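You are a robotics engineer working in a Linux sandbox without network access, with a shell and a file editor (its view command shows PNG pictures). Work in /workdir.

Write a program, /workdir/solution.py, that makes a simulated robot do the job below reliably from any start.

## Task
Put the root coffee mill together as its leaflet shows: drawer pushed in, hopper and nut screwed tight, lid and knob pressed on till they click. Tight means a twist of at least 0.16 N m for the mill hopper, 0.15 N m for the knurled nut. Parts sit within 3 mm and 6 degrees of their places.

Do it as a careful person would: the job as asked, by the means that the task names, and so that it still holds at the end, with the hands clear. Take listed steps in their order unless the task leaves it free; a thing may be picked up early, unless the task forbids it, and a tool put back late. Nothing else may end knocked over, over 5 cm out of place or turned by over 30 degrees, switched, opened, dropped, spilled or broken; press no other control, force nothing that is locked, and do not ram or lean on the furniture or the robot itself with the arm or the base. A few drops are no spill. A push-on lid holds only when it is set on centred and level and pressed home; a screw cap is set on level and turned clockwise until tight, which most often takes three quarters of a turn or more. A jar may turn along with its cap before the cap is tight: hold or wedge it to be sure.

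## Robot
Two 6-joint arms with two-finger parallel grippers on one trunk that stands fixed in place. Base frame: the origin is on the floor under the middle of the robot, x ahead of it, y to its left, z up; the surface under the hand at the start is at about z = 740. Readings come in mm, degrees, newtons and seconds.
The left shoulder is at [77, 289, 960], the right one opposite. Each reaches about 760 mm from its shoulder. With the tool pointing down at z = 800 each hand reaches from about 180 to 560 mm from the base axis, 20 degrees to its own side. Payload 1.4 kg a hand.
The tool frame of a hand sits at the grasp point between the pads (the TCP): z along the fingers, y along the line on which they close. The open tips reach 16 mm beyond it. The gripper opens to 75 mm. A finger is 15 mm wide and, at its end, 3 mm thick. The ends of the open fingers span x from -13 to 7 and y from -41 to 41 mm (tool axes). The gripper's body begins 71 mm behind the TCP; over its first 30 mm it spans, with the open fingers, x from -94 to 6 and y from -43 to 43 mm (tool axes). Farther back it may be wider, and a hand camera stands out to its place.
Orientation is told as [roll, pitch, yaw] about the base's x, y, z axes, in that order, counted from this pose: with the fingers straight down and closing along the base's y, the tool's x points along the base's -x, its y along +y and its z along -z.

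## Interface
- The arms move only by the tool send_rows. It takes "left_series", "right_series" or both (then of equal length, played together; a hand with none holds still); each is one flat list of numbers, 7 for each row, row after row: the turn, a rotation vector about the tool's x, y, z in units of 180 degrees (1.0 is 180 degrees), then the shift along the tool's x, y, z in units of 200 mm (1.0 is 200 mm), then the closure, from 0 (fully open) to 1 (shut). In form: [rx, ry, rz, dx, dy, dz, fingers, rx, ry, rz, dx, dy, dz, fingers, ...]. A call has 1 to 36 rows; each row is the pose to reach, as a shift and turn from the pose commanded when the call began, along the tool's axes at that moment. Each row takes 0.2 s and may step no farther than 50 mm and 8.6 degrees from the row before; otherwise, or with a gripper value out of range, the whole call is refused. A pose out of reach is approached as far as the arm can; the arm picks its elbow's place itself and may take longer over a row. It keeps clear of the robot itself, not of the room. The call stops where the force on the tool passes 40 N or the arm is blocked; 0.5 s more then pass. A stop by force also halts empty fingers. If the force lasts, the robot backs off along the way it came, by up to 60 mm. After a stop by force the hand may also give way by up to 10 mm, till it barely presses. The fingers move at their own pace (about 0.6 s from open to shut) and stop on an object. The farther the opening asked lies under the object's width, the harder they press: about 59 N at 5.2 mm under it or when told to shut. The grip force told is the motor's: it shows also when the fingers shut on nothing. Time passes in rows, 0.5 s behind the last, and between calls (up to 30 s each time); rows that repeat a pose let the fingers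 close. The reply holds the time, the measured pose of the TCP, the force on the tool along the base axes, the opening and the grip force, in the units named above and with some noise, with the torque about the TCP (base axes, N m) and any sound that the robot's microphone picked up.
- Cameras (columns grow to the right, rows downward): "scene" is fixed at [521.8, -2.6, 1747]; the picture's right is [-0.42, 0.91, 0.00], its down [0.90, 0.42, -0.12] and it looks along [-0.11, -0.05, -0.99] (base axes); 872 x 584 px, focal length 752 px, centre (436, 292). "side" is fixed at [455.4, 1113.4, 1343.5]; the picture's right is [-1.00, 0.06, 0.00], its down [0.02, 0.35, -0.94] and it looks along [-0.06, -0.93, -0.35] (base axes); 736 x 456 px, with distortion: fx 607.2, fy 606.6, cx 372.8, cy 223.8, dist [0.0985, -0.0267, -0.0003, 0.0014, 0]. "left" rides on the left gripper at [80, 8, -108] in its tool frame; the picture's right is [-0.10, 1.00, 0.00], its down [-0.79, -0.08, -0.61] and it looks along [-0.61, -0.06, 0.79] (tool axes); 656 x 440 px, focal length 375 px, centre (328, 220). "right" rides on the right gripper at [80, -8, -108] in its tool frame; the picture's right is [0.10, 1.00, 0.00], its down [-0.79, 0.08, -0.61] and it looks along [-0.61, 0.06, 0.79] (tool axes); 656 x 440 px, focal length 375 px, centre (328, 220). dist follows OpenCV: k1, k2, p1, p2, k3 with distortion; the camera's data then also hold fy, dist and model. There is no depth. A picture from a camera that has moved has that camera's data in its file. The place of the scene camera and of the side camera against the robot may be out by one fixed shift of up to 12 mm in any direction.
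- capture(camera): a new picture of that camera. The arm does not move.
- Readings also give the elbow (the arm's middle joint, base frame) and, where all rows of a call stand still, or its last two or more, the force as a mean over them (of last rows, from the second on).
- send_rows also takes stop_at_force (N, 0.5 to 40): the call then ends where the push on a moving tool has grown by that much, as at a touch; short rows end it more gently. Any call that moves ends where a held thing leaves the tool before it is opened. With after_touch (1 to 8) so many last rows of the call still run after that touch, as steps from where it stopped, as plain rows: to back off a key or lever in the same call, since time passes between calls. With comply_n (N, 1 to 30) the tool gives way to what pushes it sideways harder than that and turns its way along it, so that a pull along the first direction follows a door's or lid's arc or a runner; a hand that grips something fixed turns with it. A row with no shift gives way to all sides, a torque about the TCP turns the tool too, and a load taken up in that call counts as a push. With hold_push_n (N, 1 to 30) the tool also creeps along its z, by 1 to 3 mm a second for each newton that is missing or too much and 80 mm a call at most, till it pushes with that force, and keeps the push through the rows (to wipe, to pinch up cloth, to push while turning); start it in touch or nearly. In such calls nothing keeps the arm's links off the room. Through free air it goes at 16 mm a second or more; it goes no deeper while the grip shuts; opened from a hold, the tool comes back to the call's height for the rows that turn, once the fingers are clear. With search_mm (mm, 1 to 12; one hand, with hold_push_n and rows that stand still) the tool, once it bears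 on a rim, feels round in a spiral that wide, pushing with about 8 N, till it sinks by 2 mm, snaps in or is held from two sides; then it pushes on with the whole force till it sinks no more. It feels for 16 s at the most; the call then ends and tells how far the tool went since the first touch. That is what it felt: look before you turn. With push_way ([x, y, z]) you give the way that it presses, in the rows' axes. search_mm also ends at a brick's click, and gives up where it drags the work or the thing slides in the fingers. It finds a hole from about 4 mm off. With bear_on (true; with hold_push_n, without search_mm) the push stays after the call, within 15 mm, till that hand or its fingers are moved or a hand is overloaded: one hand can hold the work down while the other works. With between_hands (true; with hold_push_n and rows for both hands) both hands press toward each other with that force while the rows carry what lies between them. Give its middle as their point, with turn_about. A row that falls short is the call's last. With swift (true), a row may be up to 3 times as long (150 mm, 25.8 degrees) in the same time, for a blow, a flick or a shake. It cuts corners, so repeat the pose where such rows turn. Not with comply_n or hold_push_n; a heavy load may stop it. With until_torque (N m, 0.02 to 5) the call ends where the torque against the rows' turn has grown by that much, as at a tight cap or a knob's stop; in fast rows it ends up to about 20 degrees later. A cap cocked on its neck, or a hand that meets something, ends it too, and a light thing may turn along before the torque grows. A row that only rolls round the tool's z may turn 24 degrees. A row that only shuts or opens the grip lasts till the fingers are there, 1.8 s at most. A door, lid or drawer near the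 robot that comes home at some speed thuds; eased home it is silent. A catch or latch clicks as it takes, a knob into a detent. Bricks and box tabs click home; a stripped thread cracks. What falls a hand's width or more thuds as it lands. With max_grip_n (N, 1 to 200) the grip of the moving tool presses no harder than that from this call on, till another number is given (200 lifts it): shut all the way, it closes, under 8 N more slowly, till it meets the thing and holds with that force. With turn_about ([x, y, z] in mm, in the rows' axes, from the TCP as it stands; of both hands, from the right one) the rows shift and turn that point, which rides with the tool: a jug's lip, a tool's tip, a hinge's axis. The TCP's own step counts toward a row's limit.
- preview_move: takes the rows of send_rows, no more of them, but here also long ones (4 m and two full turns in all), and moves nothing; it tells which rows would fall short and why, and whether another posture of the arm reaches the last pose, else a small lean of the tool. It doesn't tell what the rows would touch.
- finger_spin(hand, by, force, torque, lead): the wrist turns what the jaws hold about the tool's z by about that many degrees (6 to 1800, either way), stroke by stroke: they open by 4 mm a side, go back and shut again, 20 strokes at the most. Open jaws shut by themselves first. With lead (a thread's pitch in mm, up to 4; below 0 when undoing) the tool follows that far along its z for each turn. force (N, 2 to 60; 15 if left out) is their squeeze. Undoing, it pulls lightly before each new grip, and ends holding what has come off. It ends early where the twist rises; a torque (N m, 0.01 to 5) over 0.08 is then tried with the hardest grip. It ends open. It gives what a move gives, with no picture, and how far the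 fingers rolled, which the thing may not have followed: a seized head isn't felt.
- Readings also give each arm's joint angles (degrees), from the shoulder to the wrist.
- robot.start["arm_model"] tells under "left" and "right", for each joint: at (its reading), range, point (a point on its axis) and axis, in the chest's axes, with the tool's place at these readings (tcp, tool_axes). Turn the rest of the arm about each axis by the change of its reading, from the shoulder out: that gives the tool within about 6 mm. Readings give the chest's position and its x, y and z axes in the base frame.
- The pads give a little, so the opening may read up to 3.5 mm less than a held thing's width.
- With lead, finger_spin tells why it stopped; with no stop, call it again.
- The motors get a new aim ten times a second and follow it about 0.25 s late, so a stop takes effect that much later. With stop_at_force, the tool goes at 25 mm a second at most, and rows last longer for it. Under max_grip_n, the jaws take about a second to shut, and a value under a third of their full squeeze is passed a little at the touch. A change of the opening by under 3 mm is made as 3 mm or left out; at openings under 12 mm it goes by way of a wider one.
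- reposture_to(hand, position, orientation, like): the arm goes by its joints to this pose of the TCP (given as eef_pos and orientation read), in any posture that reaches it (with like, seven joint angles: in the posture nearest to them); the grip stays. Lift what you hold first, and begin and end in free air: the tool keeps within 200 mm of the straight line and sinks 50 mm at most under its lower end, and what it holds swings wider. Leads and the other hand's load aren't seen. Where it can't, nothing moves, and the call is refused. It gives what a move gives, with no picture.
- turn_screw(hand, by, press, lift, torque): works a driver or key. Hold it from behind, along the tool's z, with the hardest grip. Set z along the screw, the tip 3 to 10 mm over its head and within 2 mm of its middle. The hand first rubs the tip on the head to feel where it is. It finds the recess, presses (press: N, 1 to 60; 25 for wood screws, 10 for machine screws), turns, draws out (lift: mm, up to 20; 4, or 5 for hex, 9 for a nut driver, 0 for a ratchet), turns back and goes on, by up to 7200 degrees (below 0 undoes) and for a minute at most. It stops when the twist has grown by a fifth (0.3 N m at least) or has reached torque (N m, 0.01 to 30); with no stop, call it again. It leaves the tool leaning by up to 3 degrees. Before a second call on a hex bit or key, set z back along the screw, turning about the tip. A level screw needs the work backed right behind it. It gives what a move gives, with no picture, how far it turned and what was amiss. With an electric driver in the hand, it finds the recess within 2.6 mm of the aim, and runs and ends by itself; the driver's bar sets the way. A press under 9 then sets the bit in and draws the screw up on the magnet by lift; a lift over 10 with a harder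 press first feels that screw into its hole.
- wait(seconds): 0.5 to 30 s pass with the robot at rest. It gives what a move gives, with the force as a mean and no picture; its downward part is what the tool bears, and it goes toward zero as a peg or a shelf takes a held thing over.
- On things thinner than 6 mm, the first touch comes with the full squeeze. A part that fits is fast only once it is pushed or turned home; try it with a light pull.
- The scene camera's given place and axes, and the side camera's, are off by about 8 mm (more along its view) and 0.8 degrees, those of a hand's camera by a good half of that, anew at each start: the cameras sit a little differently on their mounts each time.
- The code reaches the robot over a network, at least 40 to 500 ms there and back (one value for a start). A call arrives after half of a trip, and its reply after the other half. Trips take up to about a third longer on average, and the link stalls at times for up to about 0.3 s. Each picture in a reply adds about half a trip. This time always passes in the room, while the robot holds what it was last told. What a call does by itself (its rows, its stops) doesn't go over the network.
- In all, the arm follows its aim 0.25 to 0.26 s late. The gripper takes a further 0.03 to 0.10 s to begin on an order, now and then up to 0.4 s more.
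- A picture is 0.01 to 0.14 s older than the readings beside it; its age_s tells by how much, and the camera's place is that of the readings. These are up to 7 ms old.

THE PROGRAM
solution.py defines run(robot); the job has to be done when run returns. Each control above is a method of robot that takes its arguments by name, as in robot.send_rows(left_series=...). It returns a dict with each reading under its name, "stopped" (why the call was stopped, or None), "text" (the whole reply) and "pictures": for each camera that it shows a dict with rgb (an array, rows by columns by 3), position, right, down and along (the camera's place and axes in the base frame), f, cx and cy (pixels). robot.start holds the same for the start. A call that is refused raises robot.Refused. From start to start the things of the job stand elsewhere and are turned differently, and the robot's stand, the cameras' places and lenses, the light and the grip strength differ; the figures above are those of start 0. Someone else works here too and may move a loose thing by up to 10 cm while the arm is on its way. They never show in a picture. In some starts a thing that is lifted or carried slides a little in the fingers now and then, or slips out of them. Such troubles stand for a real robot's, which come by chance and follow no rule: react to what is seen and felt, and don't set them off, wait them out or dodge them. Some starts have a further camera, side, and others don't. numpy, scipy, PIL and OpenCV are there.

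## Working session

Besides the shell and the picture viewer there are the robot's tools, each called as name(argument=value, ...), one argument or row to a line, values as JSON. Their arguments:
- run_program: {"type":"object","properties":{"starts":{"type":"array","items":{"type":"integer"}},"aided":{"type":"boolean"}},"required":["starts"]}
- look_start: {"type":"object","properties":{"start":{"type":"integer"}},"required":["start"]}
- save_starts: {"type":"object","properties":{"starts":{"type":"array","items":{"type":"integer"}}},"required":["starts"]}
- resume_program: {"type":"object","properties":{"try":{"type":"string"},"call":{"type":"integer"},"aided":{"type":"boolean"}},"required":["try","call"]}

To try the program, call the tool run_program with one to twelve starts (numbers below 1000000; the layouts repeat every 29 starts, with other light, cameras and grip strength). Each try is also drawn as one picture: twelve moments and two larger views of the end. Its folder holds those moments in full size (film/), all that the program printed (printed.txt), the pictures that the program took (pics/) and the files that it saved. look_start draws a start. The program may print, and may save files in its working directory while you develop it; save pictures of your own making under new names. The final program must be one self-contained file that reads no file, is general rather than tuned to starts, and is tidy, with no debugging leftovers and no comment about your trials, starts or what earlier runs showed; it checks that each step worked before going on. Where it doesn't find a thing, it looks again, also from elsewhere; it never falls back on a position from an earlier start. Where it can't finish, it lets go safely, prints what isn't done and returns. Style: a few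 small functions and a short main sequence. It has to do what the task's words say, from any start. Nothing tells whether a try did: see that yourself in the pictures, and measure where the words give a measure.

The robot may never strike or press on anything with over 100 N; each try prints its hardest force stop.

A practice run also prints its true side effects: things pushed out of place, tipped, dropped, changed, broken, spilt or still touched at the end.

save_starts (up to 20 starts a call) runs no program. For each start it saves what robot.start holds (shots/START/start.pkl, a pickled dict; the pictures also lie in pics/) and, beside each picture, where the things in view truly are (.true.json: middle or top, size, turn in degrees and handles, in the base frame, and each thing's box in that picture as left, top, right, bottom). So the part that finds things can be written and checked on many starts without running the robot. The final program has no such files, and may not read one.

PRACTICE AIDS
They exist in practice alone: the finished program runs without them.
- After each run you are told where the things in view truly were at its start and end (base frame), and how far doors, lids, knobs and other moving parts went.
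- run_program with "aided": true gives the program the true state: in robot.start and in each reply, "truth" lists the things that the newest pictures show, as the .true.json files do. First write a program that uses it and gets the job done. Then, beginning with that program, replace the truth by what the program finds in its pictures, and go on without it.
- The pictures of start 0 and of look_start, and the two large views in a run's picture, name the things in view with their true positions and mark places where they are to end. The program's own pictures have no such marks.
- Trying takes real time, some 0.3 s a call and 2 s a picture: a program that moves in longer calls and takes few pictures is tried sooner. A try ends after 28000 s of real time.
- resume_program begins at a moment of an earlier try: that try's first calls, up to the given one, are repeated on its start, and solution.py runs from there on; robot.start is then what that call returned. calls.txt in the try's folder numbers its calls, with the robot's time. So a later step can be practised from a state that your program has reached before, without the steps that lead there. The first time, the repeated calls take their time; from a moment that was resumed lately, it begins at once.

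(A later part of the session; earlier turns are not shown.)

run_program(
  starts=[148,150,151,152,159,161,163,165,170,172,173,156],
)

```text
start 148: the program ran to its end; ended at 1801 s after 607 calls; force stops 0; side effects: none; picture: runs/050_start148/film.png
truly, at the start (base frame, mm): mill drawer middle [576.0, 80.0, 758.0], turned -179.0 degrees; burr spindle middle [497.0, -313.0, 794.0], turned -143.0 degrees; ring burr middle [437.0, -264.0, 748.0], turned 63.0 degrees; spacer ring middle [313.0, -37.0, 744.0], turned 108.0 degrees; mill crank middle [290.0, -202.0, 753.0], turned -73.0 degrees; mill hopper middle [666.0, -25.0, 765.0], turned 133.0 degrees; hopper lid middle [323.0, -309.0, 749.0], turned -169.0 degrees; knurled nut middle [407.0, -61.0, 748.0], turned 39.0 degrees; crank knob middle [482.0, 12.0, 754.0], turned -104.0 degrees; roof peg middle [216.0, -416.0, 760.0], turned -135.0 degrees; spindle block middle [497.0, -313.0, 748.0], turned -143.0 degrees; peg block middle [199.0, -433.0, 751.0], turned -135.0 degrees; roof peg middle [182.0, -450.0, 760.0], turned -135.0 degrees; leaf drying tray middle [100.0, -341.0, 751.0], turned -135.0 degrees; vent cowl middle [242.0, -511.0, 755.0], turned -135.0 degrees; coffee mill leaflet middle [660.0, -393.0, 873.0], turned -132.0 degrees
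truly, at the end (base frame, mm): mill drawer middle [516.0, -132.0, 770.0], turned -135.0 degrees; burr spindle middle [528.0, -147.0, 856.0], turned -142.0 degrees; ring burr middle [528.0, -146.0, 828.0], turned 65.0 degrees; spacer ring middle [528.0, -147.0, 887.0], turned 50.0 degrees; mill crank middle [505.0, -169.0, 905.0], turned -135.0 degrees; mill hopper middle [528.0, -146.0, 845.0], turned -74.0 degrees; hopper lid middle [528.0, -146.0, 874.0], turned -110.0 degrees; knurled nut middle [527.0, -147.0, 909.0], turned 51.0 degrees; crank knob middle [481.0, -193.0, 915.0], turned -119.0 degrees; roof peg middle [182.0, -450.0, 760.0], turned -135.0 degrees; root drying tray middle [118.0, -542.0, 751.0], turned -135.0 degrees; roof peg middle [216.0, -416.0, 760.0], turned -135.0 degrees; vent cowl middle [242.0, -511.0, 755.0], turned -135.0 degrees; peg block middle [199.0, -433.0, 751.0], turned -135.0 degrees; flower drying tray middle [-6.0, -447.0, 751.0], turned -135.0 degrees; leaf drying tray middle [100.0, -341.0, 751.0], turned -135.0 degrees
truly, parts that move: yellow mailer right inner wall turns from 90 (shut) to 0 (open) degrees: 0 at the start, 0 to 0 on the way, 0 at the end; yellow mailer right wall top turns from 90 (shut) to 0 (open) degrees: 0 at the start, 0 to 0 on the way, 0 at the end; yellow mailer right back ear turns from 90 (shut) to 0 (open) degrees: 0 at the start, 0 to 0 on the way, 0 at the end
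The mill is put together.

start 150: the program ran to its end; ended at 1898 s after 660 calls; force stops 0; side effects: none; picture: runs/050_start150/film.png
truly, at the start (base frame, mm): mill drawer middle [527.0, 46.0, 758.0], turned 173.0 degrees; burr spindle middle [398.0, -218.0, 794.0], turned -137.0 degrees; ring burr middle [291.0, -146.0, 748.0], turned 138.0 degrees; spacer ring middle [447.0, -375.0, 744.0], turned -132.0 degrees; mill crank middle [417.0, -294.0, 753.0], turned 63.0 degrees; mill hopper middle [661.0, -66.0, 765.0], turned 131.0 degrees; hopper lid middle [430.0, -78.0, 749.0], turned 52.0 degrees; knurled nut middle [618.0, -115.0, 748.0], turned -143.0 degrees; crank knob middle [321.0, -235.0, 754.0], turned 76.0 degrees; spindle block middle [398.0, -218.0, 748.0], turned -137.0 degrees; roof peg middle [216.0, -416.0, 760.0], turned -135.0 degrees; peg block middle [199.0, -433.0, 751.0], turned -135.0 degrees; roof peg middle [182.0, -450.0, 760.0], turned -135.0 degrees; leaf drying tray middle [100.0, -341.0, 751.0], turned -135.0 degrees; vent cowl middle [242.0, -511.0, 755.0], turned -135.0 degrees; coffee mill leaflet middle [694.0, -260.0, 873.0], turned -138.0 degrees
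truly, at the end (base frame, mm): mill drawer middle [515.0, -133.0, 770.0], turned -135.0 degrees; burr spindle middle [528.0, -147.0, 856.0], turned 38.0 degrees; ring burr middle [529.0, -146.0, 828.0], turned 91.0 degrees; spacer ring middle [528.0, -146.0, 887.0], turned -107.0 degrees; mill crank middle [505.0, -170.0, 905.0], turned -135.0 degrees; mill hopper middle [528.0, -146.0, 845.0], turned -60.0 degrees; hopper lid middle [528.0, -146.0, 874.0], turned 35.0 degrees; knurled nut middle [528.0, -147.0, 909.0], turned 84.0 degrees; crank knob middle [481.0, -193.0, 915.0], turned 91.0 degrees; roof peg middle [182.0, -450.0, 760.0], turned -135.0 degrees; root drying tray middle [118.0, -542.0, 751.0], turned -135.0 degrees; roof peg middle [216.0, -416.0, 760.0], turned -135.0 degrees; vent cowl middle [242.0, -511.0, 755.0], turned -135.0 degrees; peg block middle [199.0, -433.0, 751.0], turned -135.0 degrees; flower drying tray middle [-6.0, -447.0, 751.0], turned -135.0 degrees; leaf drying tray middle [100.0, -341.0, 751.0], turned -135.0 degrees
truly, parts that move: yellow mailer right inner wall turns from 90 (shut) to 0 (open) degrees: 0 at the start, 0 to 0 on the way, 0 at the end; yellow mailer right wall top turns from 90 (shut) to 0 (open) degrees: 0 at the start, 0 to 0 on the way, 0 at the end; yellow mailer right back ear turns from 90 (shut) to 0 (open) degrees: 0 at the start, 0 to 0 on the way, 0 at the end
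Trouble with the drawer: the left arm did not arrive: stopped in row 6 (left hand): the held thing left the tool; the commanded pose is now the measured one
The mill is put together.

start 151: the program ran to its end; ended at 1723 s after 585 calls; force stops 0; side effects: none; picture: runs/050_start151/film.png
truly, at the start (base frame, mm): mill drawer middle [681.0, -57.0, 758.0], turned 60.0 degrees; burr spindle middle [438.0, -216.0, 794.0], turned -113.0 degrees; ring burr middle [376.0, -274.0, 748.0], turned 104.0 degrees; spacer ring middle [398.0, -96.0, 744.0], turned 28.0 degrees; mill crank middle [322.0, -118.0, 753.0], turned -92.0 degrees; mill hopper middle [624.0, -173.0, 765.0], turned 139.0 degrees; hopper lid middle [480.0, 31.0, 749.0], turned 112.0 degrees; knurled nut middle [324.0, -10.0, 748.0], turned 157.0 degrees; crank knob middle [581.0, 18.0, 754.0], turned -86.0 degrees; spindle block middle [438.0, -216.0, 748.0], turned -113.0 degrees; roof peg middle [181.0, -380.0, 760.0], turned -135.0 degrees; peg block middle [164.0, -397.0, 751.0], turned -135.0 degrees; leaf drying tray middle [65.0, -305.0, 751.0], turned -135.0 degrees; roof peg middle [147.0, -414.0, 760.0], turned -135.0 degrees; vent cowl middle [206.0, -475.0, 755.0], turned -135.0 degrees
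truly, at the end (base frame, mm): mill drawer middle [480.0, -97.0, 770.0], turned -135.0 degrees; burr spindle middle [493.0, -111.0, 856.0], turned -52.0 degrees; ring burr middle [493.0, -111.0, 828.0], turned 134.0 degrees; spacer ring middle [493.0, -111.0, 887.0], turned 55.0 degrees; mill crank middle [470.0, -135.0, 905.0], turned -134.0 degrees; mill hopper middle [493.0, -111.0, 845.0], turned -82.0 degrees; hopper lid middle [493.0, -111.0, 874.0], turned 94.0 degrees; knurled nut middle [492.0, -112.0, 909.0], turned 133.0 degrees; crank knob middle [447.0, -158.0, 915.0], turned -87.0 degrees; roof peg middle [147.0, -414.0, 760.0], turned -135.0 degrees; root drying tray middle [83.0, -507.0, 751.0], turned -135.0 degrees; vent cowl middle [206.0, -475.0, 755.0], turned -135.0 degrees; roof peg middle [181.0, -380.0, 760.0], turned -135.0 degrees; peg block middle [164.0, -397.0, 751.0], turned -135.0 degrees; leaf drying tray middle [65.0, -305.0, 751.0], turned -135.0 degrees; drying safe leaflet middle [156.0, -863.0, 873.0], turned -135.0 degrees
truly, parts that move: yellow mailer right inner wall turns from 90 (shut) to 0 (open) degrees: 0 at the start, 0 to 0 on the way, 0 at the end; yellow mailer right wall top turns from 90 (shut) to 0 (open) degrees: 0 at the start, 0 to 0 on the way, 0 at the end; yellow mailer right outer wall turns from 90 (shut) to 0 (open) degrees: -0 at the start, -0 to -0 on the way, -0 at the end; yellow mailer right back ear turns from 90 (shut) to 0 (open) degrees: 0 at the start, 0 to 0 on the way, 0 at the end; yellow mailer right lid wing turns from 90 (shut) to 0 (open) degrees: 0 at the start, 0 to 0 on the way, 0 at the end
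The mill is put together.

start 152: the program ran to its end; ended at 2302 s after 834 calls; force stops 0; side effects: none; picture: runs/050_start152/film.png
truly, at the start (base frame, mm): mill drawer middle [427.0, -162.0, 758.0], turned -10.0 degrees; burr spindle middle [474.0, -268.0, 794.0], turned -166.0 degrees; ring burr middle [543.0, 6.0, 748.0], turned -86.0 degrees; spacer ring middle [672.0, -116.0, 744.0], turned -37.0 degrees; mill crank middle [518.0, 131.0, 753.0], turned -25.0 degrees; mill hopper middle [654.0, 17.0, 765.0], turned -94.0 degrees; hopper lid middle [363.0, -300.0, 749.0], turned -169.0 degrees; knurled nut middle [284.0, -32.0, 748.0], turned -166.0 degrees; crank knob middle [439.0, 67.0, 754.0], turned 171.0 degrees; vent cowl middle [277.0, -475.0, 755.0], turned -135.0 degrees; roof peg middle [218.0, -414.0, 760.0], turned -135.0 degrees; roof peg middle [252.0, -380.0, 760.0], turned -135.0 degrees; root drying tray middle [153.0, -507.0, 751.0], turned -135.0 degrees; peg block middle [235.0, -397.0, 751.0], turned -135.0 degrees; leaf drying tray middle [136.0, -305.0, 751.0], turned -135.0 degrees; flower drying tray middle [30.0, -412.0, 751.0], turned -135.0 degrees
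truly, at the end (base frame, mm): mill drawer middle [550.0, -98.0, 770.0], turned -135.0 degrees; burr spindle middle [563.0, -111.0, 856.0], turned 36.0 degrees; ring burr middle [564.0, -111.0, 828.0], turned -87.0 degrees; spacer ring middle [563.0, -111.0, 887.0], turned -67.0 degrees; mill crank middle [540.0, -134.0, 905.0], turned -137.0 degrees; mill hopper middle [564.0, -111.0, 845.0], turned 30.0 degrees; hopper lid middle [564.0, -111.0, 874.0], turned -123.0 degrees; knurled nut middle [563.0, -112.0, 909.0], turned -65.0 degrees; crank knob middle [516.0, -156.0, 915.0], turned 141.0 degrees; root drying tray middle [153.0, -507.0, 751.0], turned -135.0 degrees; roof peg middle [218.0, -414.0, 760.0], turned -135.0 degrees; flower drying tray middle [30.0, -412.0, 751.0], turned -135.0 degrees; vent cowl middle [277.0, -475.0, 755.0], turned -135.0 degrees; peg block middle [235.0, -397.0, 751.0], turned -135.0 degrees; roof peg middle [252.0, -380.0, 760.0], turned -135.0 degrees; leaf drying tray middle [136.0, -305.0, 751.0], turned -135.0 degrees
truly, parts that move: yellow mailer right inner wall turns from 90 (shut) to 0 (open) degrees: 0 at the start, 0 to 0 on the way, 0 at the end; yellow mailer right wall top turns from 90 (shut) to 0 (open) degrees: 0 at the start, 0 to 0 on the way, 0 at the end
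Trouble with the spacer: the fingers missed the spacer
The mill is put together.

start 159: the program ran to its end; ended at 2384 s after 740 calls; force stops 0; side effects: none; picture: runs/050_start159/film.png
truly, at the start (base frame, mm): mill drawer middle [657.0, -184.0, 758.0], turned -70.0 degrees; burr spindle middle [434.0, -202.0, 794.0], turned -148.0 degrees; ring burr middle [357.0, -158.0, 748.0], turned -44.0 degrees; spacer ring middle [431.0, 42.0, 744.0], turned -163.0 degrees; mill crank middle [500.0, 152.0, 753.0], turned 85.0 degrees; mill hopper middle [553.0, -294.0, 765.0], turned 114.0 degrees; hopper lid middle [253.0, -122.0, 749.0], turned -58.0 degrees; knurled nut middle [659.0, -52.0, 748.0], turned 168.0 degrees; crank knob middle [419.0, -117.0, 754.0], turned 77.0 degrees; spindle block middle [434.0, -202.0, 748.0], turned -148.0 degrees; roof peg middle [252.0, -380.0, 760.0], turned -135.0 degrees; leaf drying tray middle [136.0, -305.0, 751.0], turned -135.0 degrees; peg block middle [235.0, -397.0, 751.0], turned -135.0 degrees; roof peg middle [218.0, -414.0, 760.0], turned -135.0 degrees; vent cowl middle [277.0, -475.0, 755.0], turned -135.0 degrees; flower drying tray middle [30.0, -412.0, 751.0], turned -135.0 degrees
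truly, at the end (base frame, mm): mill drawer middle [551.0, -97.0, 770.0], turned -135.0 degrees; burr spindle middle [563.0, -111.0, 856.0], turned 38.0 degrees; ring burr middle [564.0, -111.0, 828.0], turned -59.0 degrees; spacer ring middle [563.0, -111.0, 887.0], turned 161.0 degrees; mill crank middle [540.0, -134.0, 905.0], turned -136.0 degrees; mill hopper middle [564.0, -111.0, 845.0], turned -93.0 degrees; hopper lid middle [564.0, -111.0, 874.0], turned -132.0 degrees; knurled nut middle [563.0, -112.0, 909.0], turned 6.0 degrees; crank knob middle [516.0, -157.0, 915.0], turned 62.0 degrees; root drying tray middle [153.0, -507.0, 751.0], turned -135.0 degrees; roof peg middle [218.0, -414.0, 760.0], turned -135.0 degrees; flower drying tray middle [30.0, -412.0, 751.0], turned -135.0 degrees; vent cowl middle [277.0, -475.0, 755.0], turned -135.0 degrees; roof peg middle [252.0, -380.0, 760.0], turned -135.0 degrees; peg block middle [235.0, -397.0, 751.0], turned -135.0 degrees; leaf drying tray middle [136.0, -305.0, 751.0], turned -135.0 degrees
truly, parts that move: yellow mailer right inner wall turns from 90 (shut) to 0 (open) degrees: 0 at the start, 0 to 0 on the way, 0 at the end; yellow mailer right wall top turns from 90 (shut) to 0 (open) degrees: 0 at the start, 0 to 0 on the way, 0 at the end; yellow mailer right outer wall turns from 90 (shut) to 0 (open) degrees: -0 at the start, -0 to -0 on the way, -0 at the end; yellow mailer right front ear turns from 90 (shut) to 0 (open) degrees: -0 at the start, -0 to -0 on the way, -0 at the end; yellow mailer right back ear turns from 90 (shut) to 0 (open) degrees: 0 at the start, 0 to 0 on the way, 0 at the end
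Trouble with the nut: the fingers missed the nut
The mill is put together.

start 161: the program ran to its end; ended at 2121 s after 635 calls; force stops 0; side effects: none; picture: runs/050_start161/film.png
truly, at the start (base frame, mm): mill drawer middle [495.0, 37.0, 758.0], turned 101.0 degrees; burr spindle middle [484.0, -286.0, 794.0], turned -132.0 degrees; ring burr middle [684.0, -82.0, 748.0], turned 38.0 degrees; spacer ring middle [520.0, -222.0, 744.0], turned -95.0 degrees; mill crank middle [348.0, -206.0, 753.0], turned -39.0 degrees; mill hopper middle [585.0, -163.0, 765.0], turned 81.0 degrees; hopper lid middle [212.0, -116.0, 749.0], turned 84.0 degrees; knurled nut middle [361.0, 92.0, 748.0], turned 46.0 degrees; crank knob middle [421.0, 136.0, 754.0], turned 129.0 degrees; roof peg middle [181.0, -380.0, 760.0], turned -135.0 degrees; leaf drying tray middle [65.0, -305.0, 751.0], turned -135.0 degrees; peg block middle [164.0, -397.0, 751.0], turned -135.0 degrees; spindle block middle [484.0, -286.0, 748.0], turned -132.0 degrees; roof peg middle [147.0, -414.0, 760.0], turned -135.0 degrees; vent cowl middle [206.0, -475.0, 755.0], turned -135.0 degrees
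truly, at the end (base frame, mm): mill drawer middle [480.0, -97.0, 770.0], turned -135.0 degrees; burr spindle middle [493.0, -111.0, 856.0], turned 126.0 degrees; ring burr middle [493.0, -111.0, 828.0], turned 88.0 degrees; spacer ring middle [492.0, -111.0, 887.0], turned -103.0 degrees; mill crank middle [469.0, -134.0, 905.0], turned -137.0 degrees; mill hopper middle [493.0, -111.0, 845.0], turned -110.0 degrees; hopper lid middle [493.0, -111.0, 874.0], turned 154.0 degrees; knurled nut middle [492.0, -112.0, 909.0], turned -133.0 degrees; crank knob middle [445.0, -157.0, 915.0], turned 98.0 degrees; roof peg middle [147.0, -414.0, 760.0], turned -135.0 degrees; vent cowl middle [206.0, -475.0, 755.0], turned -135.0 degrees; root drying tray middle [83.0, -507.0, 751.0], turned -135.0 degrees; roof peg middle [181.0, -380.0, 760.0], turned -135.0 degrees; peg block middle [164.0, -397.0, 751.0], turned -135.0 degrees; leaf drying tray middle [65.0, -305.0, 751.0], turned -135.0 degrees; drying safe leaflet middle [156.0, -863.0, 873.0], turned -135.0 degrees
truly, parts that move: yellow mailer right inner wall turns from 90 (shut) to 0 (open) degrees: 0 at the start, 0 to 0 on the way, 0 at the end; yellow mailer right lid wing turns from 90 (shut) to 0 (open) degrees: 0 at the start, 0 to 0 on the way, 0 at the end; yellow mailer right wall top turns from 90 (shut) to 0 (open) degrees: 0 at the start, 0 to 0 on the way, 0 at the end; yellow mailer right back ear turns from 90 (shut) to 0 (open) degrees: 0 at the start, 0 to 0 on the way, 0 at the end; yellow mailer right outer wall turns from 90 (shut) to 0 (open) degrees: -0 at the start, -0 to -0 on the way, -0 at the end; yellow mailer right front ear turns from 90 (shut) to 0 (open) degrees: -0 at the start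, -0 to -0 on the way, -0 at the end
Trouble with the burr: the fingers missed the burr
Trouble with the burr: the fingers missed the burr
The mill is put together.

start 163: the program ran to its end; ended at 2198 s after 628 calls; force stops 0; side effects: none; picture: runs/050_start163/film.png
truly, at the start (base frame, mm): mill drawer middle [631.0, 57.0, 758.0], turned 45.0 degrees; burr spindle middle [423.0, -307.0, 794.0], turned -146.0 degrees; ring burr middle [448.0, -41.0, 748.0], turned -3.0 degrees; spacer ring middle [225.0, -143.0, 744.0], turned 5.0 degrees; mill crank middle [382.0, -110.0, 753.0], turned 156.0 degrees; mill hopper middle [754.0, -90.0, 765.0], turned -67.0 degrees; hopper lid middle [558.0, -255.0, 749.0], turned -131.0 degrees; knurled nut middle [548.0, 44.0, 748.0], turned 167.0 degrees; crank knob middle [408.0, 64.0, 754.0], turned 79.0 degrees; spindle block middle [423.0, -307.0, 748.0], turned -146.0 degrees; roof peg middle [216.0, -416.0, 760.0], turned -135.0 degrees; peg block middle [199.0, -433.0, 751.0], turned -135.0 degrees; roof peg middle [182.0, -450.0, 760.0], turned -135.0 degrees; leaf drying tray middle [100.0, -341.0, 751.0], turned -135.0 degrees; vent cowl middle [242.0, -511.0, 755.0], turned -135.0 degrees; root drying tray middle [118.0, -542.0, 751.0], turned -135.0 degrees
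truly, at the end (base frame, mm): mill drawer middle [516.0, -132.0, 770.0], turned -135.0 degrees; burr spindle middle [528.0, -147.0, 856.0], turned -143.0 degrees; ring burr middle [529.0, -146.0, 828.0], turned -4.0 degrees; spacer ring middle [528.0, -147.0, 887.0], turned -77.0 degrees; mill crank middle [504.0, -169.0, 905.0], turned -137.0 degrees; mill hopper middle [528.0, -146.0, 845.0], turned 40.0 degrees; hopper lid middle [528.0, -146.0, 874.0], turned -90.0 degrees; knurled nut middle [528.0, -147.0, 909.0], turned -153.0 degrees; crank knob middle [480.0, -192.0, 915.0], turned 49.0 degrees; roof peg middle [182.0, -450.0, 760.0], turned -135.0 degrees; root drying tray middle [118.0, -542.0, 751.0], turned -135.0 degrees; vent cowl middle [242.0, -511.0, 755.0], turned -135.0 degrees; roof peg middle [216.0, -416.0, 760.0], turned -135.0 degrees; peg block middle [199.0, -433.0, 751.0], turned -135.0 degrees; leaf drying tray middle [100.0, -341.0, 751.0], turned -135.0 degrees; drying safe leaflet middle [191.0, -899.0, 873.0], turned -135.0 degrees
truly, parts that move: yellow mailer right inner wall turns from 90 (shut) to 0 (open) degrees: 0 at the start, 0 to 0 on the way, 0 at the end; yellow mailer right wall top turns from 90 (shut) to 0 (open) degrees: 0 at the start, 0 to 0 on the way, 0 at the end; yellow mailer right outer wall turns from 90 (shut) to 0 (open) degrees: -0 at the start, -0 to -0 on the way, -0 at the end; yellow mailer right lid wing turns from 90 (shut) to 0 (open) degrees: 0 at the start, 0 to 0 on the way, 0 at the end; yellow mailer right back ear turns from 90 (shut) to 0 (open) degrees: 0 at the start, 0 to 0 on the way, 0 at the end; yellow mailer right front ear turns from 90 (shut) to 0 (open) degrees: -0 at the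 start, -0 to -0 on the way, -0 at the end
The mill is put together.

start 165: the program ran to its end; ended at 1808 s after 586 calls; force stops 0; side effects: none; picture: runs/050_start165/film.png
truly, at the start (base frame, mm): mill drawer middle [507.0, 41.0, 758.0], turned -159.0 degrees; burr spindle middle [413.0, -245.0, 794.0], turned -140.0 degrees; ring burr middle [334.0, -356.0, 748.0], turned -112.0 degrees; spacer ring middle [184.0, -105.0, 744.0], turned 13.0 degrees; mill crank middle [388.0, 83.0, 753.0], turned -128.0 degrees; mill hopper middle [624.0, -2.0, 765.0], turned 138.0 degrees; hopper lid middle [240.0, -166.0, 749.0], turned -69.0 degrees; knurled nut middle [703.0, -45.0, 748.0], turned -21.0 degrees; crank knob middle [381.0, -65.0, 754.0], turned -165.0 degrees; spindle block middle [413.0, -245.0, 748.0], turned -140.0 degrees; roof peg middle [181.0, -380.0, 760.0], turned -135.0 degrees; peg block middle [164.0, -397.0, 751.0], turned -135.0 degrees; coffee mill leaflet middle [602.0, -357.0, 873.0], turned -132.0 degrees; roof peg middle [147.0, -414.0, 760.0], turned -135.0 degrees; vent cowl middle [206.0, -475.0, 755.0], turned -135.0 degrees; leaf drying tray middle [65.0, -305.0, 751.0], turned -135.0 degrees
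truly, at the end (base frame, mm): mill drawer middle [480.0, -97.0, 770.0], turned -135.0 degrees; burr spindle middle [493.0, -111.0, 856.0], turned -144.0 degrees; ring burr middle [493.0, -111.0, 828.0], turned -67.0 degrees; spacer ring middle [492.0, -111.0, 887.0], turned 28.0 degrees; mill crank middle [469.0, -134.0, 905.0], turned -136.0 degrees; mill hopper middle [493.0, -111.0, 845.0], turned -65.0 degrees; hopper lid middle [493.0, -111.0, 874.0], turned -113.0 degrees; knurled nut middle [492.0, -112.0, 909.0], turned -70.0 degrees; crank knob middle [445.0, -157.0, 915.0], turned 168.0 degrees; roof peg middle [147.0, -414.0, 760.0], turned -135.0 degrees; vent cowl middle [206.0, -475.0, 755.0], turned -135.0 degrees; root drying tray middle [83.0, -507.0, 751.0], turned -135.0 degrees; roof peg middle [181.0, -380.0, 760.0], turned -135.0 degrees; peg block middle [164.0, -397.0, 751.0], turned -135.0 degrees; leaf drying tray middle [65.0, -305.0, 751.0], turned -135.0 degrees; drying safe leaflet middle [156.0, -863.0, 873.0], turned -135.0 degrees
truly, parts that move: yellow mailer right inner wall turns from 90 (shut) to 0 (open) degrees: 0 at the start, 0 to 0 on the way, 0 at the end; yellow mailer right lid wing turns from 90 (shut) to 0 (open) degrees: 0 at the start, 0 to 0 on the way, 0 at the end; yellow mailer right outer wall turns from 90 (shut) to 0 (open) degrees: -0 at the start, -0 to -0 on the way, -0 at the end; yellow mailer right back ear turns from 90 (shut) to 0 (open) degrees: 0 at the start, 0 to 0 on the way, 0 at the end; yellow mailer right wall top turns from 90 (shut) to 0 (open) degrees: 0 at the start, 0 to 0 on the way, 0 at the end
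The mill is put together.

start 170: the program ran to its end; ended at 1771 s after 623 calls; force stops 0; side effects: none; picture: runs/050_start170/film.png
truly, at the start (base frame, mm): mill drawer middle [573.0, 75.0, 758.0], turned 0.0 degrees; burr spindle middle [409.0, -311.0, 794.0], turned -168.0 degrees; ring burr middle [372.0, -85.0, 748.0], turned -81.0 degrees; spacer ring middle [327.0, -36.0, 744.0], turned -11.0 degrees; mill crank middle [307.0, -382.0, 753.0], turned -89.0 degrees; mill hopper middle [483.0, -25.0, 765.0], turned 72.0 degrees; hopper lid middle [348.0, -233.0, 749.0], turned 74.0 degrees; knurled nut middle [593.0, -78.0, 748.0], turned 49.0 degrees; crank knob middle [451.0, 131.0, 754.0], turned -95.0 degrees; spindle block middle [409.0, -311.0, 748.0], turned -168.0 degrees; roof peg middle [146.0, -416.0, 760.0], turned -135.0 degrees; coffee mill leaflet middle [620.0, -372.0, 873.0], turned -142.0 degrees; peg block middle [129.0, -433.0, 751.0], turned -135.0 degrees; leaf drying tray middle [30.0, -341.0, 751.0], turned -135.0 degrees; vent cowl middle [171.0, -511.0, 755.0], turned -135.0 degrees; root coffee carton middle [592.0, 243.0, 750.0], turned -38.0 degrees
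truly, at the end (base frame, mm): mill drawer middle [445.0, -133.0, 770.0], turned -135.0 degrees; burr spindle middle [457.0, -147.0, 856.0], turned 37.0 degrees; ring burr middle [458.0, -146.0, 828.0], turned -140.0 degrees; spacer ring middle [457.0, -146.0, 887.0], turned -25.0 degrees; mill crank middle [434.0, -169.0, 905.0], turned -136.0 degrees; mill hopper middle [457.0, -146.0, 845.0], turned -165.0 degrees; hopper lid middle [457.0, -146.0, 874.0], turned 88.0 degrees; knurled nut middle [457.0, -147.0, 909.0], turned 166.0 degrees; crank knob middle [410.0, -192.0, 915.0], turned -124.0 degrees; vent cowl middle [171.0, -511.0, 755.0], turned -135.0 degrees; roof peg middle [146.0, -416.0, 760.0], turned -135.0 degrees; peg block middle [129.0, -433.0, 751.0], turned -135.0 degrees; root drying tray middle [47.0, -542.0, 751.0], turned -135.0 degrees; leaf drying tray middle [30.0, -341.0, 751.0], turned -135.0 degrees; flower drying tray middle [-76.0, -447.0, 751.0], turned -135.0 degrees; drying safe leaflet middle [121.0, -899.0, 873.0], turned -135.0 degrees
truly, parts that move: yellow mailer right inner wall turns from 90 (shut) to 0 (open) degrees: 0 at the start, 0 to 0 on the way, 0 at the end; yellow mailer right wall top turns from 90 (shut) to 0 (open) degrees: 0 at the start, 0 to 0 on the way, 0 at the end; yellow mailer right outer wall turns from 90 (shut) to 0 (open) degrees: -0 at the start, -0 to -0 on the way, -0 at the end; yellow mailer right back ear turns from 90 (shut) to 0 (open) degrees: 0 at the start, 0 to 0 on the way, 0 at the end; yellow mailer right front ear turns from 90 (shut) to 0 (open) degrees: -0 at the start, -0 to -0 on the way, -0 at the end; yellow mailer right lid wing turns from 90 (shut) to 0 (open) degrees: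 0 at the start, 0 to 0 on the way, 0 at the end
The mill is put together.

start 172: the program ran to its end; ended at 3325 s after 904 calls; force stops 0; side effects: none; picture: runs/050_start172/film.png
truly, at the start (base frame, mm): mill drawer middle [294.0, -131.0, 758.0], turned 161.0 degrees; burr spindle middle [440.0, -324.0, 794.0], turned -101.0 degrees; ring burr middle [203.0, -221.0, 748.0], turned -22.0 degrees; spacer ring middle [604.0, -110.0, 744.0], turned 137.0 degrees; mill crank middle [327.0, 0.0, 753.0], turned 161.0 degrees; mill hopper middle [569.0, 13.0, 765.0], turned -4.0 degrees; hopper lid middle [507.0, -260.0, 749.0], turned 113.0 degrees; knurled nut middle [427.0, -33.0, 748.0], turned -14.0 degrees; crank knob middle [460.0, 198.0, 754.0], turned -2.0 degrees; spindle block middle [440.0, -324.0, 748.0], turned -101.0 degrees; roof peg middle [146.0, -416.0, 760.0], turned -135.0 degrees; peg block middle [129.0, -433.0, 751.0], turned -135.0 degrees; vent cowl middle [171.0, -511.0, 755.0], turned -135.0 degrees; coffee mill leaflet middle [666.0, -325.0, 873.0], turned -133.0 degrees; root coffee carton middle [592.0, 243.0, 750.0], turned -38.0 degrees
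truly, at the end (base frame, mm): mill drawer middle [445.0, -133.0, 770.0], turned -135.0 degrees; burr spindle middle [457.0, -147.0, 856.0], turned 128.0 degrees; ring burr middle [458.0, -146.0, 828.0], turned -98.0 degrees; spacer ring middle [457.0, -147.0, 887.0], turned 108.0 degrees; mill crank middle [434.0, -170.0, 905.0], turned -135.0 degrees; mill hopper middle [457.0, -146.0, 845.0], turned 151.0 degrees; hopper lid middle [457.0, -146.0, 874.0], turned 127.0 degrees; knurled nut middle [457.0, -147.0, 909.0], turned -121.0 degrees; crank knob middle [411.0, -193.0, 915.0], turned 59.0 degrees; vent cowl middle [171.0, -511.0, 755.0], turned -135.0 degrees; roof peg middle [146.0, -416.0, 760.0], turned -135.0 degrees; root drying tray middle [47.0, -542.0, 751.0], turned -135.0 degrees; peg block middle [129.0, -433.0, 751.0], turned -135.0 degrees; drying safe leaflet middle [121.0, -899.0, 873.0], turned -135.0 degrees
truly, parts that move: yellow mailer right inner wall turns from 90 (shut) to 0 (open) degrees: 0 at the start, 0 to 0 on the way, 0 at the end; yellow mailer right wall top turns from 90 (shut) to 0 (open) degrees: 0 at the start, 0 to 0 on the way, 0 at the end; yellow mailer right outer wall turns from 90 (shut) to 0 (open) degrees: -0 at the start, -0 to -0 on the way, -0 at the end; yellow mailer right back ear turns from 90 (shut) to 0 (open) degrees: 0 at the start, 0 to 0 on the way, 0 at the end; yellow mailer right lid wing turns from 90 (shut) to 0 (open) degrees: 0 at the start, 0 to 0 on the way, 0 at the end; yellow mailer right front ear turns from 90 (shut) to 0 (open) degrees: -0 at the start, -0 to -0 on the way, -0 at the end
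Trouble with the burr: the burr has shifted in the fingers
Trouble with the burr: the fingers missed the burr
Trouble with the crank: the right arm did not arrive: stopped in row 6 (right hand): the held thing left the tool; the commanded pose is now the measured one
Trouble with the crank: the right arm did not arrive: stopped in row 24 (right hand): the held thing left the tool; the commanded pose is now the measured one
The mill is put together.

start 173: the program ran to its end; ended at 1891 s after 614 calls; force stops 0; side effects: none; picture: runs/050_start173/film.png
truly, at the start (base frame, mm): mill drawer middle [645.0, 9.0, 758.0], turned 58.0 degrees; burr spindle middle [428.0, -296.0, 794.0], turned -151.0 degrees; ring burr middle [543.0, -271.0, 748.0], turned -143.0 degrees; spacer ring middle [383.0, -213.0, 744.0], turned 9.0 degrees; mill crank middle [312.0, -120.0, 753.0], turned 12.0 degrees; mill hopper middle [699.0, -121.0, 765.0], turned 20.0 degrees; hopper lid middle [536.0, 81.0, 749.0], turned 58.0 degrees; knurled nut middle [595.0, -227.0, 748.0], turned -113.0 degrees; crank knob middle [450.0, -83.0, 754.0], turned 161.0 degrees; roof peg middle [182.0, -450.0, 760.0], turned -135.0 degrees; vent cowl middle [242.0, -511.0, 755.0], turned -135.0 degrees; roof peg middle [216.0, -416.0, 760.0], turned -135.0 degrees; peg block middle [199.0, -433.0, 751.0], turned -135.0 degrees; root drying tray middle [118.0, -542.0, 751.0], turned -135.0 degrees; leaf drying tray middle [100.0, -341.0, 751.0], turned -135.0 degrees; flower drying tray middle [-6.0, -447.0, 751.0], turned -135.0 degrees
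truly, at the end (base frame, mm): mill drawer middle [516.0, -132.0, 770.0], turned -135.0 degrees; burr spindle middle [528.0, -147.0, 856.0], turned -52.0 degrees; spacer ring middle [528.0, -146.0, 887.0], turned 3.0 degrees; mill crank middle [505.0, -170.0, 905.0], turned -135.0 degrees; mill hopper middle [528.0, -146.0, 845.0], turned 142.0 degrees; hopper lid middle [528.0, -146.0, 874.0], turned 29.0 degrees; knurled nut middle [528.0, -147.0, 909.0], turned 6.0 degrees; crank knob middle [482.0, -193.0, 915.0], turned 143.0 degrees; roof peg middle [182.0, -450.0, 760.0], turned -135.0 degrees; root drying tray middle [118.0, -542.0, 751.0], turned -135.0 degrees; roof peg middle [216.0, -416.0, 760.0], turned -135.0 degrees; vent cowl middle [242.0, -511.0, 755.0], turned -135.0 degrees; peg block middle [199.0, -433.0, 751.0], turned -135.0 degrees; flower drying tray middle [-6.0, -447.0, 751.0], turned -135.0 degrees; leaf drying tray middle [100.0, -341.0, 751.0], turned -135.0 degrees; drying safe leaflet middle [191.0, -899.0, 873.0], turned -135.0 degrees
truly, parts that move: yellow mailer right inner wall turns from 90 (shut) to 0 (open) degrees: 0 at the start, 0 to 0 on the way, 0 at the end; yellow mailer right lid wing turns from 90 (shut) to 0 (open) degrees: 0 at the start, 0 to 0 on the way, 0 at the end; yellow mailer right wall top turns from 90 (shut) to 0 (open) degrees: 0 at the start, 0 to 0 on the way, 0 at the end; yellow mailer right outer wall turns from 90 (shut) to 0 (open) degrees: -0 at the start, -0 to -0 on the way, -0 at the end; yellow mailer right front ear turns from 90 (shut) to 0 (open) degrees: -0 at the start, -0 to -0 on the way, -0 at the end
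The mill is put together.

start 156: the program ran to its end; ended at 1797 s after 610 calls; force stops 0; side effects: none; picture: runs/050_start156/film.png
truly, at the start (base frame, mm): mill drawer middle [221.0, 458.0, 758.0], turned -149.0 degrees; burr spindle middle [522.0, 223.0, 794.0], turned -102.0 degrees; ring burr middle [207.0, 267.0, 748.0], turned 170.0 degrees; spacer ring middle [438.0, 241.0, 744.0], turned 128.0 degrees; mill crank middle [322.0, 142.0, 753.0], turned -36.0 degrees; mill hopper middle [351.0, 480.0, 765.0], turned 114.0 degrees; hopper lid middle [302.0, 258.0, 749.0], turned 152.0 degrees; knurled nut middle [568.0, 518.0, 748.0], turned 160.0 degrees; crank knob middle [447.0, 492.0, 754.0], turned -160.0 degrees; root drying tray middle [417.0, -200.0, 751.0], turned -90.0 degrees; flower drying tray middle [262.0, -220.0, 751.0], turned -90.0 degrees; roof peg middle [397.0, -89.0, 760.0], turned -90.0 degrees; vent cowl middle [482.0, -90.0, 755.0], turned -90.0 degrees; peg block middle [397.0, -65.0, 751.0], turned -90.0 degrees; roof peg middle [397.0, -41.0, 760.0], turned -90.0 degrees; leaf drying tray middle [262.0, -70.0, 751.0], turned -90.0 degrees
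truly, at the end (base frame, mm): mill drawer middle [408.0, 371.0, 770.0], turned -90.0 degrees; burr spindle middle [427.0, 370.0, 856.0], turned 174.0 degrees; ring burr middle [427.0, 369.0, 828.0], turned -41.0 degrees; spacer ring middle [427.0, 370.0, 887.0], turned 162.0 degrees; mill crank middle [428.0, 337.0, 905.0], turned -89.0 degrees; mill hopper middle [427.0, 370.0, 845.0], turned -138.0 degrees; hopper lid middle [427.0, 370.0, 874.0], turned -162.0 degrees; knurled nut middle [427.0, 369.0, 909.0], turned 22.0 degrees; crank knob middle [428.0, 304.0, 915.0], turned 169.0 degrees; safe roof middle [272.0, -605.0, 757.0], turned -90.0 degrees; root coffee carton middle [247.0, 740.0, 750.0], turned 7.0 degrees; mesh screen middle [457.0, -581.0, 799.0], turned 0.0 degrees
truly, parts that move: yellow mailer right inner wall turns from 90 (shut) to 0 (open) degrees: 0 at the start, 0 to 0 on the way, 0 at the end; yellow mailer right wall top turns from 90 (shut) to 0 (open) degrees: 0 at the start, 0 to 0 on the way, 0 at the end; yellow mailer right front ear turns from 90 (shut) to 0 (open) degrees: -0 at the start, -0 to -0 on the way, -0 at the end; yellow mailer right lid wing turns from 90 (shut) to 0 (open) degrees: 0 at the start, 0 to 0 on the way, 0 at the end
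The mill is put together.
```

```bash
cd /workdir; for s in 152 159 161 172; do echo "=== $s"; grep "CARRY\|TROUBLE\|EXAM\|INSPECT" runs/050_start$s/dbg.txt | grep -B3 -A6 TROUBLE | sed 's/  */ /g; s/; the comm.*//' | cut -c1-130; done; echo "=== 173"; sed -n '/STEP set_on burr/,/STEP screw_hopper/p' runs/050_start173/dbg.txt | grep "CARRY\|AT \|SEEN\|STEP" | tail -6 | cut -c1-120
```

```text
=== 152
[350] EXAM spacer False [697.5 -25. 744.5] -> [849. -21.1 751.5] tilt 85
[355] EXAM spacer True [ 668.5 -149.5 744.5] -> [ 672.2 -129.1 744.5] tilt 0
[355] CARRY spacer right pitch 48 48 cost 17.9 tip 2 ('aside', array([ 443.4, -161.4]), 0)
[369] TROUBLE the fingers missed the spacer
[381] EXAM spacer True [ 662.5 -137.3 751.1] -> [ 673. -133.3 744.5] tilt 0
[381] CARRY spacer right pitch 45 45 cost 18.1 tip 2 ('aside', array([491.4, 6.6]), 0)
[399] CARRY spacer right pitch 38 38 cost 2.5 tip 2 SEAT
[433] CARRY crank left pitch 13 13 cost 6.1 tip 1 ('aside', array([411.4, -41.4]), 0)
[451] CARRY crank right pitch 38 38 cost 2.7 tip 1 SEAT
[486] CARRY nut right pitch 38 38 cost 2.7 tip 4 SEAT
=== 159
[290] CARRY spacer right pitch 30 30 cost 1.9 tip 2 SEAT
[333] CARRY crank right pitch 45 45 cost 4.2 tip 1 SEAT
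[369] CARRY nut left pitch 50 50 cost 26.3 tip 4 sweep 18 ('aside', array([396.2, -89.8]), 0)
[389] TROUBLE the fingers missed the nut
[401] EXAM nut True [689.1 -59. 755. ] -> [687.1 -57.1 748.5] tilt 0
[401] CARRY nut right pitch 48 48 cost 24.7 tip 4 sweep 18 ('aside', array([ 516.2, -209.8]), 0)
[419] CARRY nut right pitch 30 30 cost 2.1 tip 4 SEAT
[689] CARRY knob right pitch 23 23 cost 1.1 tip 11 SEAT
[698] CARRY knob right pitch 23 23 cost 1.1 tip 11 SEAT
=== 161
[17] CARRY drawer left pitch 15 15 cost 4.6 tip 26 SEAT
[62] CARRY spindle right pitch 15 15 cost 0.6 tip 55 SEAT
[89] CARRY burr right pitch 45 45 cost 12.6 tip 7 ('aside', array([ 427.2, -218.7]), 0)
[98] TROUBLE the fingers missed the burr
[110] EXAM burr True [703. -88. 747.8] -> [698.7 -84. 747.8] tilt 0
[110] CARRY burr right pitch 48 48 cost 13.1 tip 7 ('aside', array([403.2, -26.7]), 0)
[121] TROUBLE the fingers missed the burr
[133] EXAM burr True [706. -71. 747.8] -> [704. -67.9 747.8] tilt 0
[133] CARRY burr right pitch 48 48 cost 16.2 tip 7 ('aside', array([379.2, -26.7]), 0)
[154] CARRY burr right pitch 15 15 cost 1.9 tip 7 SEAT
[187] CARRY hopper right pitch 23 23 cost 1.5 tip 22 SEAT
[275] CARRY lid right pitch -22 -22 cost 4.6 tip 10 SEAT
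[313] CARRY spacer right pitch 23 23 cost 0.9 tip 2 SEAT
=== 172
[33] CARRY drawer right pitch 0 0 cost 0.7 tip 26 SEAT
[67] CARRY spindle right pitch 15 15 cost 0.4 tip 55 SEAT
[95] CARRY burr right pitch -30 -30 cost 6.5 tip 7 SEAT
[126] TROUBLE the burr has shifted in the fingers
[142] EXAM burr True [ 195.1 -222.9 747.8] -> [ 192.3 -225.5 747.8] tilt 0
[142] CARRY burr right pitch -35 -35 cost 9.8 tip 7 ('aside', array([ 340.6, -351.7]), 0)
[157] TROUBLE the fingers missed the burr
[168] EXAM burr True [ 179.2 -224.1 747.8] -> [ 176.2 -225.9 747.8] tilt 0
[175] EXAM crank True [ 334.7 -248.8 750. ] -> [ 331.9 -253.1 756.6] tilt 82
[175] CARRY burr right pitch -30 -30 cost 10.5 tip 10 ('aside', array([ 226.2, -225.9]), 0)
[195] EXAM burr True [ 226.5 -219.9 747.8] -> [ 226.4 -217.9 747.8] tilt 0
[195] CARRY burr right pitch 15 15 cost 2.4 tip 7 SEAT
[232] CARRY hopper right pitch 38 38 cost 2.8 tip 22 SEAT
--
[412] CARRY crank right pitch 18 -22 cost 20.4 tip 10 ('aside', array([344.6, -79.5]), 23)
[436] EXAM crank True [ 333.3 -116.2 750. ] -> [ 332.2 -116.3 751. ] tilt 90
[436] CARRY crank right pitch 45 -30 cost 22.8 tip 5 ('aside', array([ 341.3, -236.4]), 24)
[449] TROUBLE the right arm did not arrive: stopped in row 6 (right hand): the held thing left the tool
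[471] EXAM crank True [ 335.1 -102.5 750. ] -> [317.9 -94.7 753. ] tilt 83
[471] CARRY crank right pitch 33 -23 cost 20.5 tip 6 ('aside', array([ 256. , -206.6]), 23)
[476] INSPECT crank False
[483] EXAM crank True [ 335.4 -103.1 750. ] -> [ 332.8 -104. 749.9] tilt 85
[483] CARRY crank right pitch 30 -25 cost 21.3 tip 2 ('aside', array([ 224.9, -251.9]), 25)
[506] EXAM crank True [ 225.2 -204.1 750. ] -> [ 220.2 -209.6 750.6] tilt 83
--
[564] CARRY crank right pitch 0 35 cost 24.9 tip 4 ('aside', array([ 350.1, -417. ]), 47)
[586] EXAM crank True [ 328.7 -439. 750. ] -> [ 315.4 -441.1 752.2] tilt 85
[586] CARRY crank right pitch -25 35 cost 21.3 tip 6 ('aside', array([434. , 78.1]), 24)
[601] TROUBLE the right arm did not arrive: stopped in row 24 (right hand): the held thing left the tool
[623] EXAM crank True [521. 99.3 752.8] -> [523.3 100.1 752.8] tilt 0
[623] CARRY crank right pitch 30 30 cost 3.2 tip 1 SEAT
[656] CARRY nut right pitch 15 15 cost 0.5 tip 4 SEAT
[846] CARRY knob left pitch 30 30 cost 1.9 tip 11 SEAT
=== 173
[138]    AT [ 0.4  0.7 98.6] [-0.   0.1] yaw -134.9 gap 36.1 lag [-0.1 -0.2  0.  -0.  -0.  -0. ]
[139]    AT [ 0.3  0.7 98.5] [0.  0.1] yaw -134.9 gap 36.1 lag [-0.1 -0.2  0.  -0.  -0.  -0. ]
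[141]    AT [-0.1  1.1 83. ] [ 0.6 -1.7] yaw -135.1 gap 35.6 lag [ 0.2  0.1 -0.2  0.1 -0.3 -0.1]
[143]    AT [-0.1  0.1 81.1] [ 0.3 -0.3] yaw -135.0 gap 35.6 lag [ 0.1  0.4  0.1 -0.4 -0.3  0. ]
[147]    SEEN burr [ 0.   0.2 81.7] [ 0.5 -0.5] yaw -135.0
[147] t=475 STEP screw_hopper hopper
```

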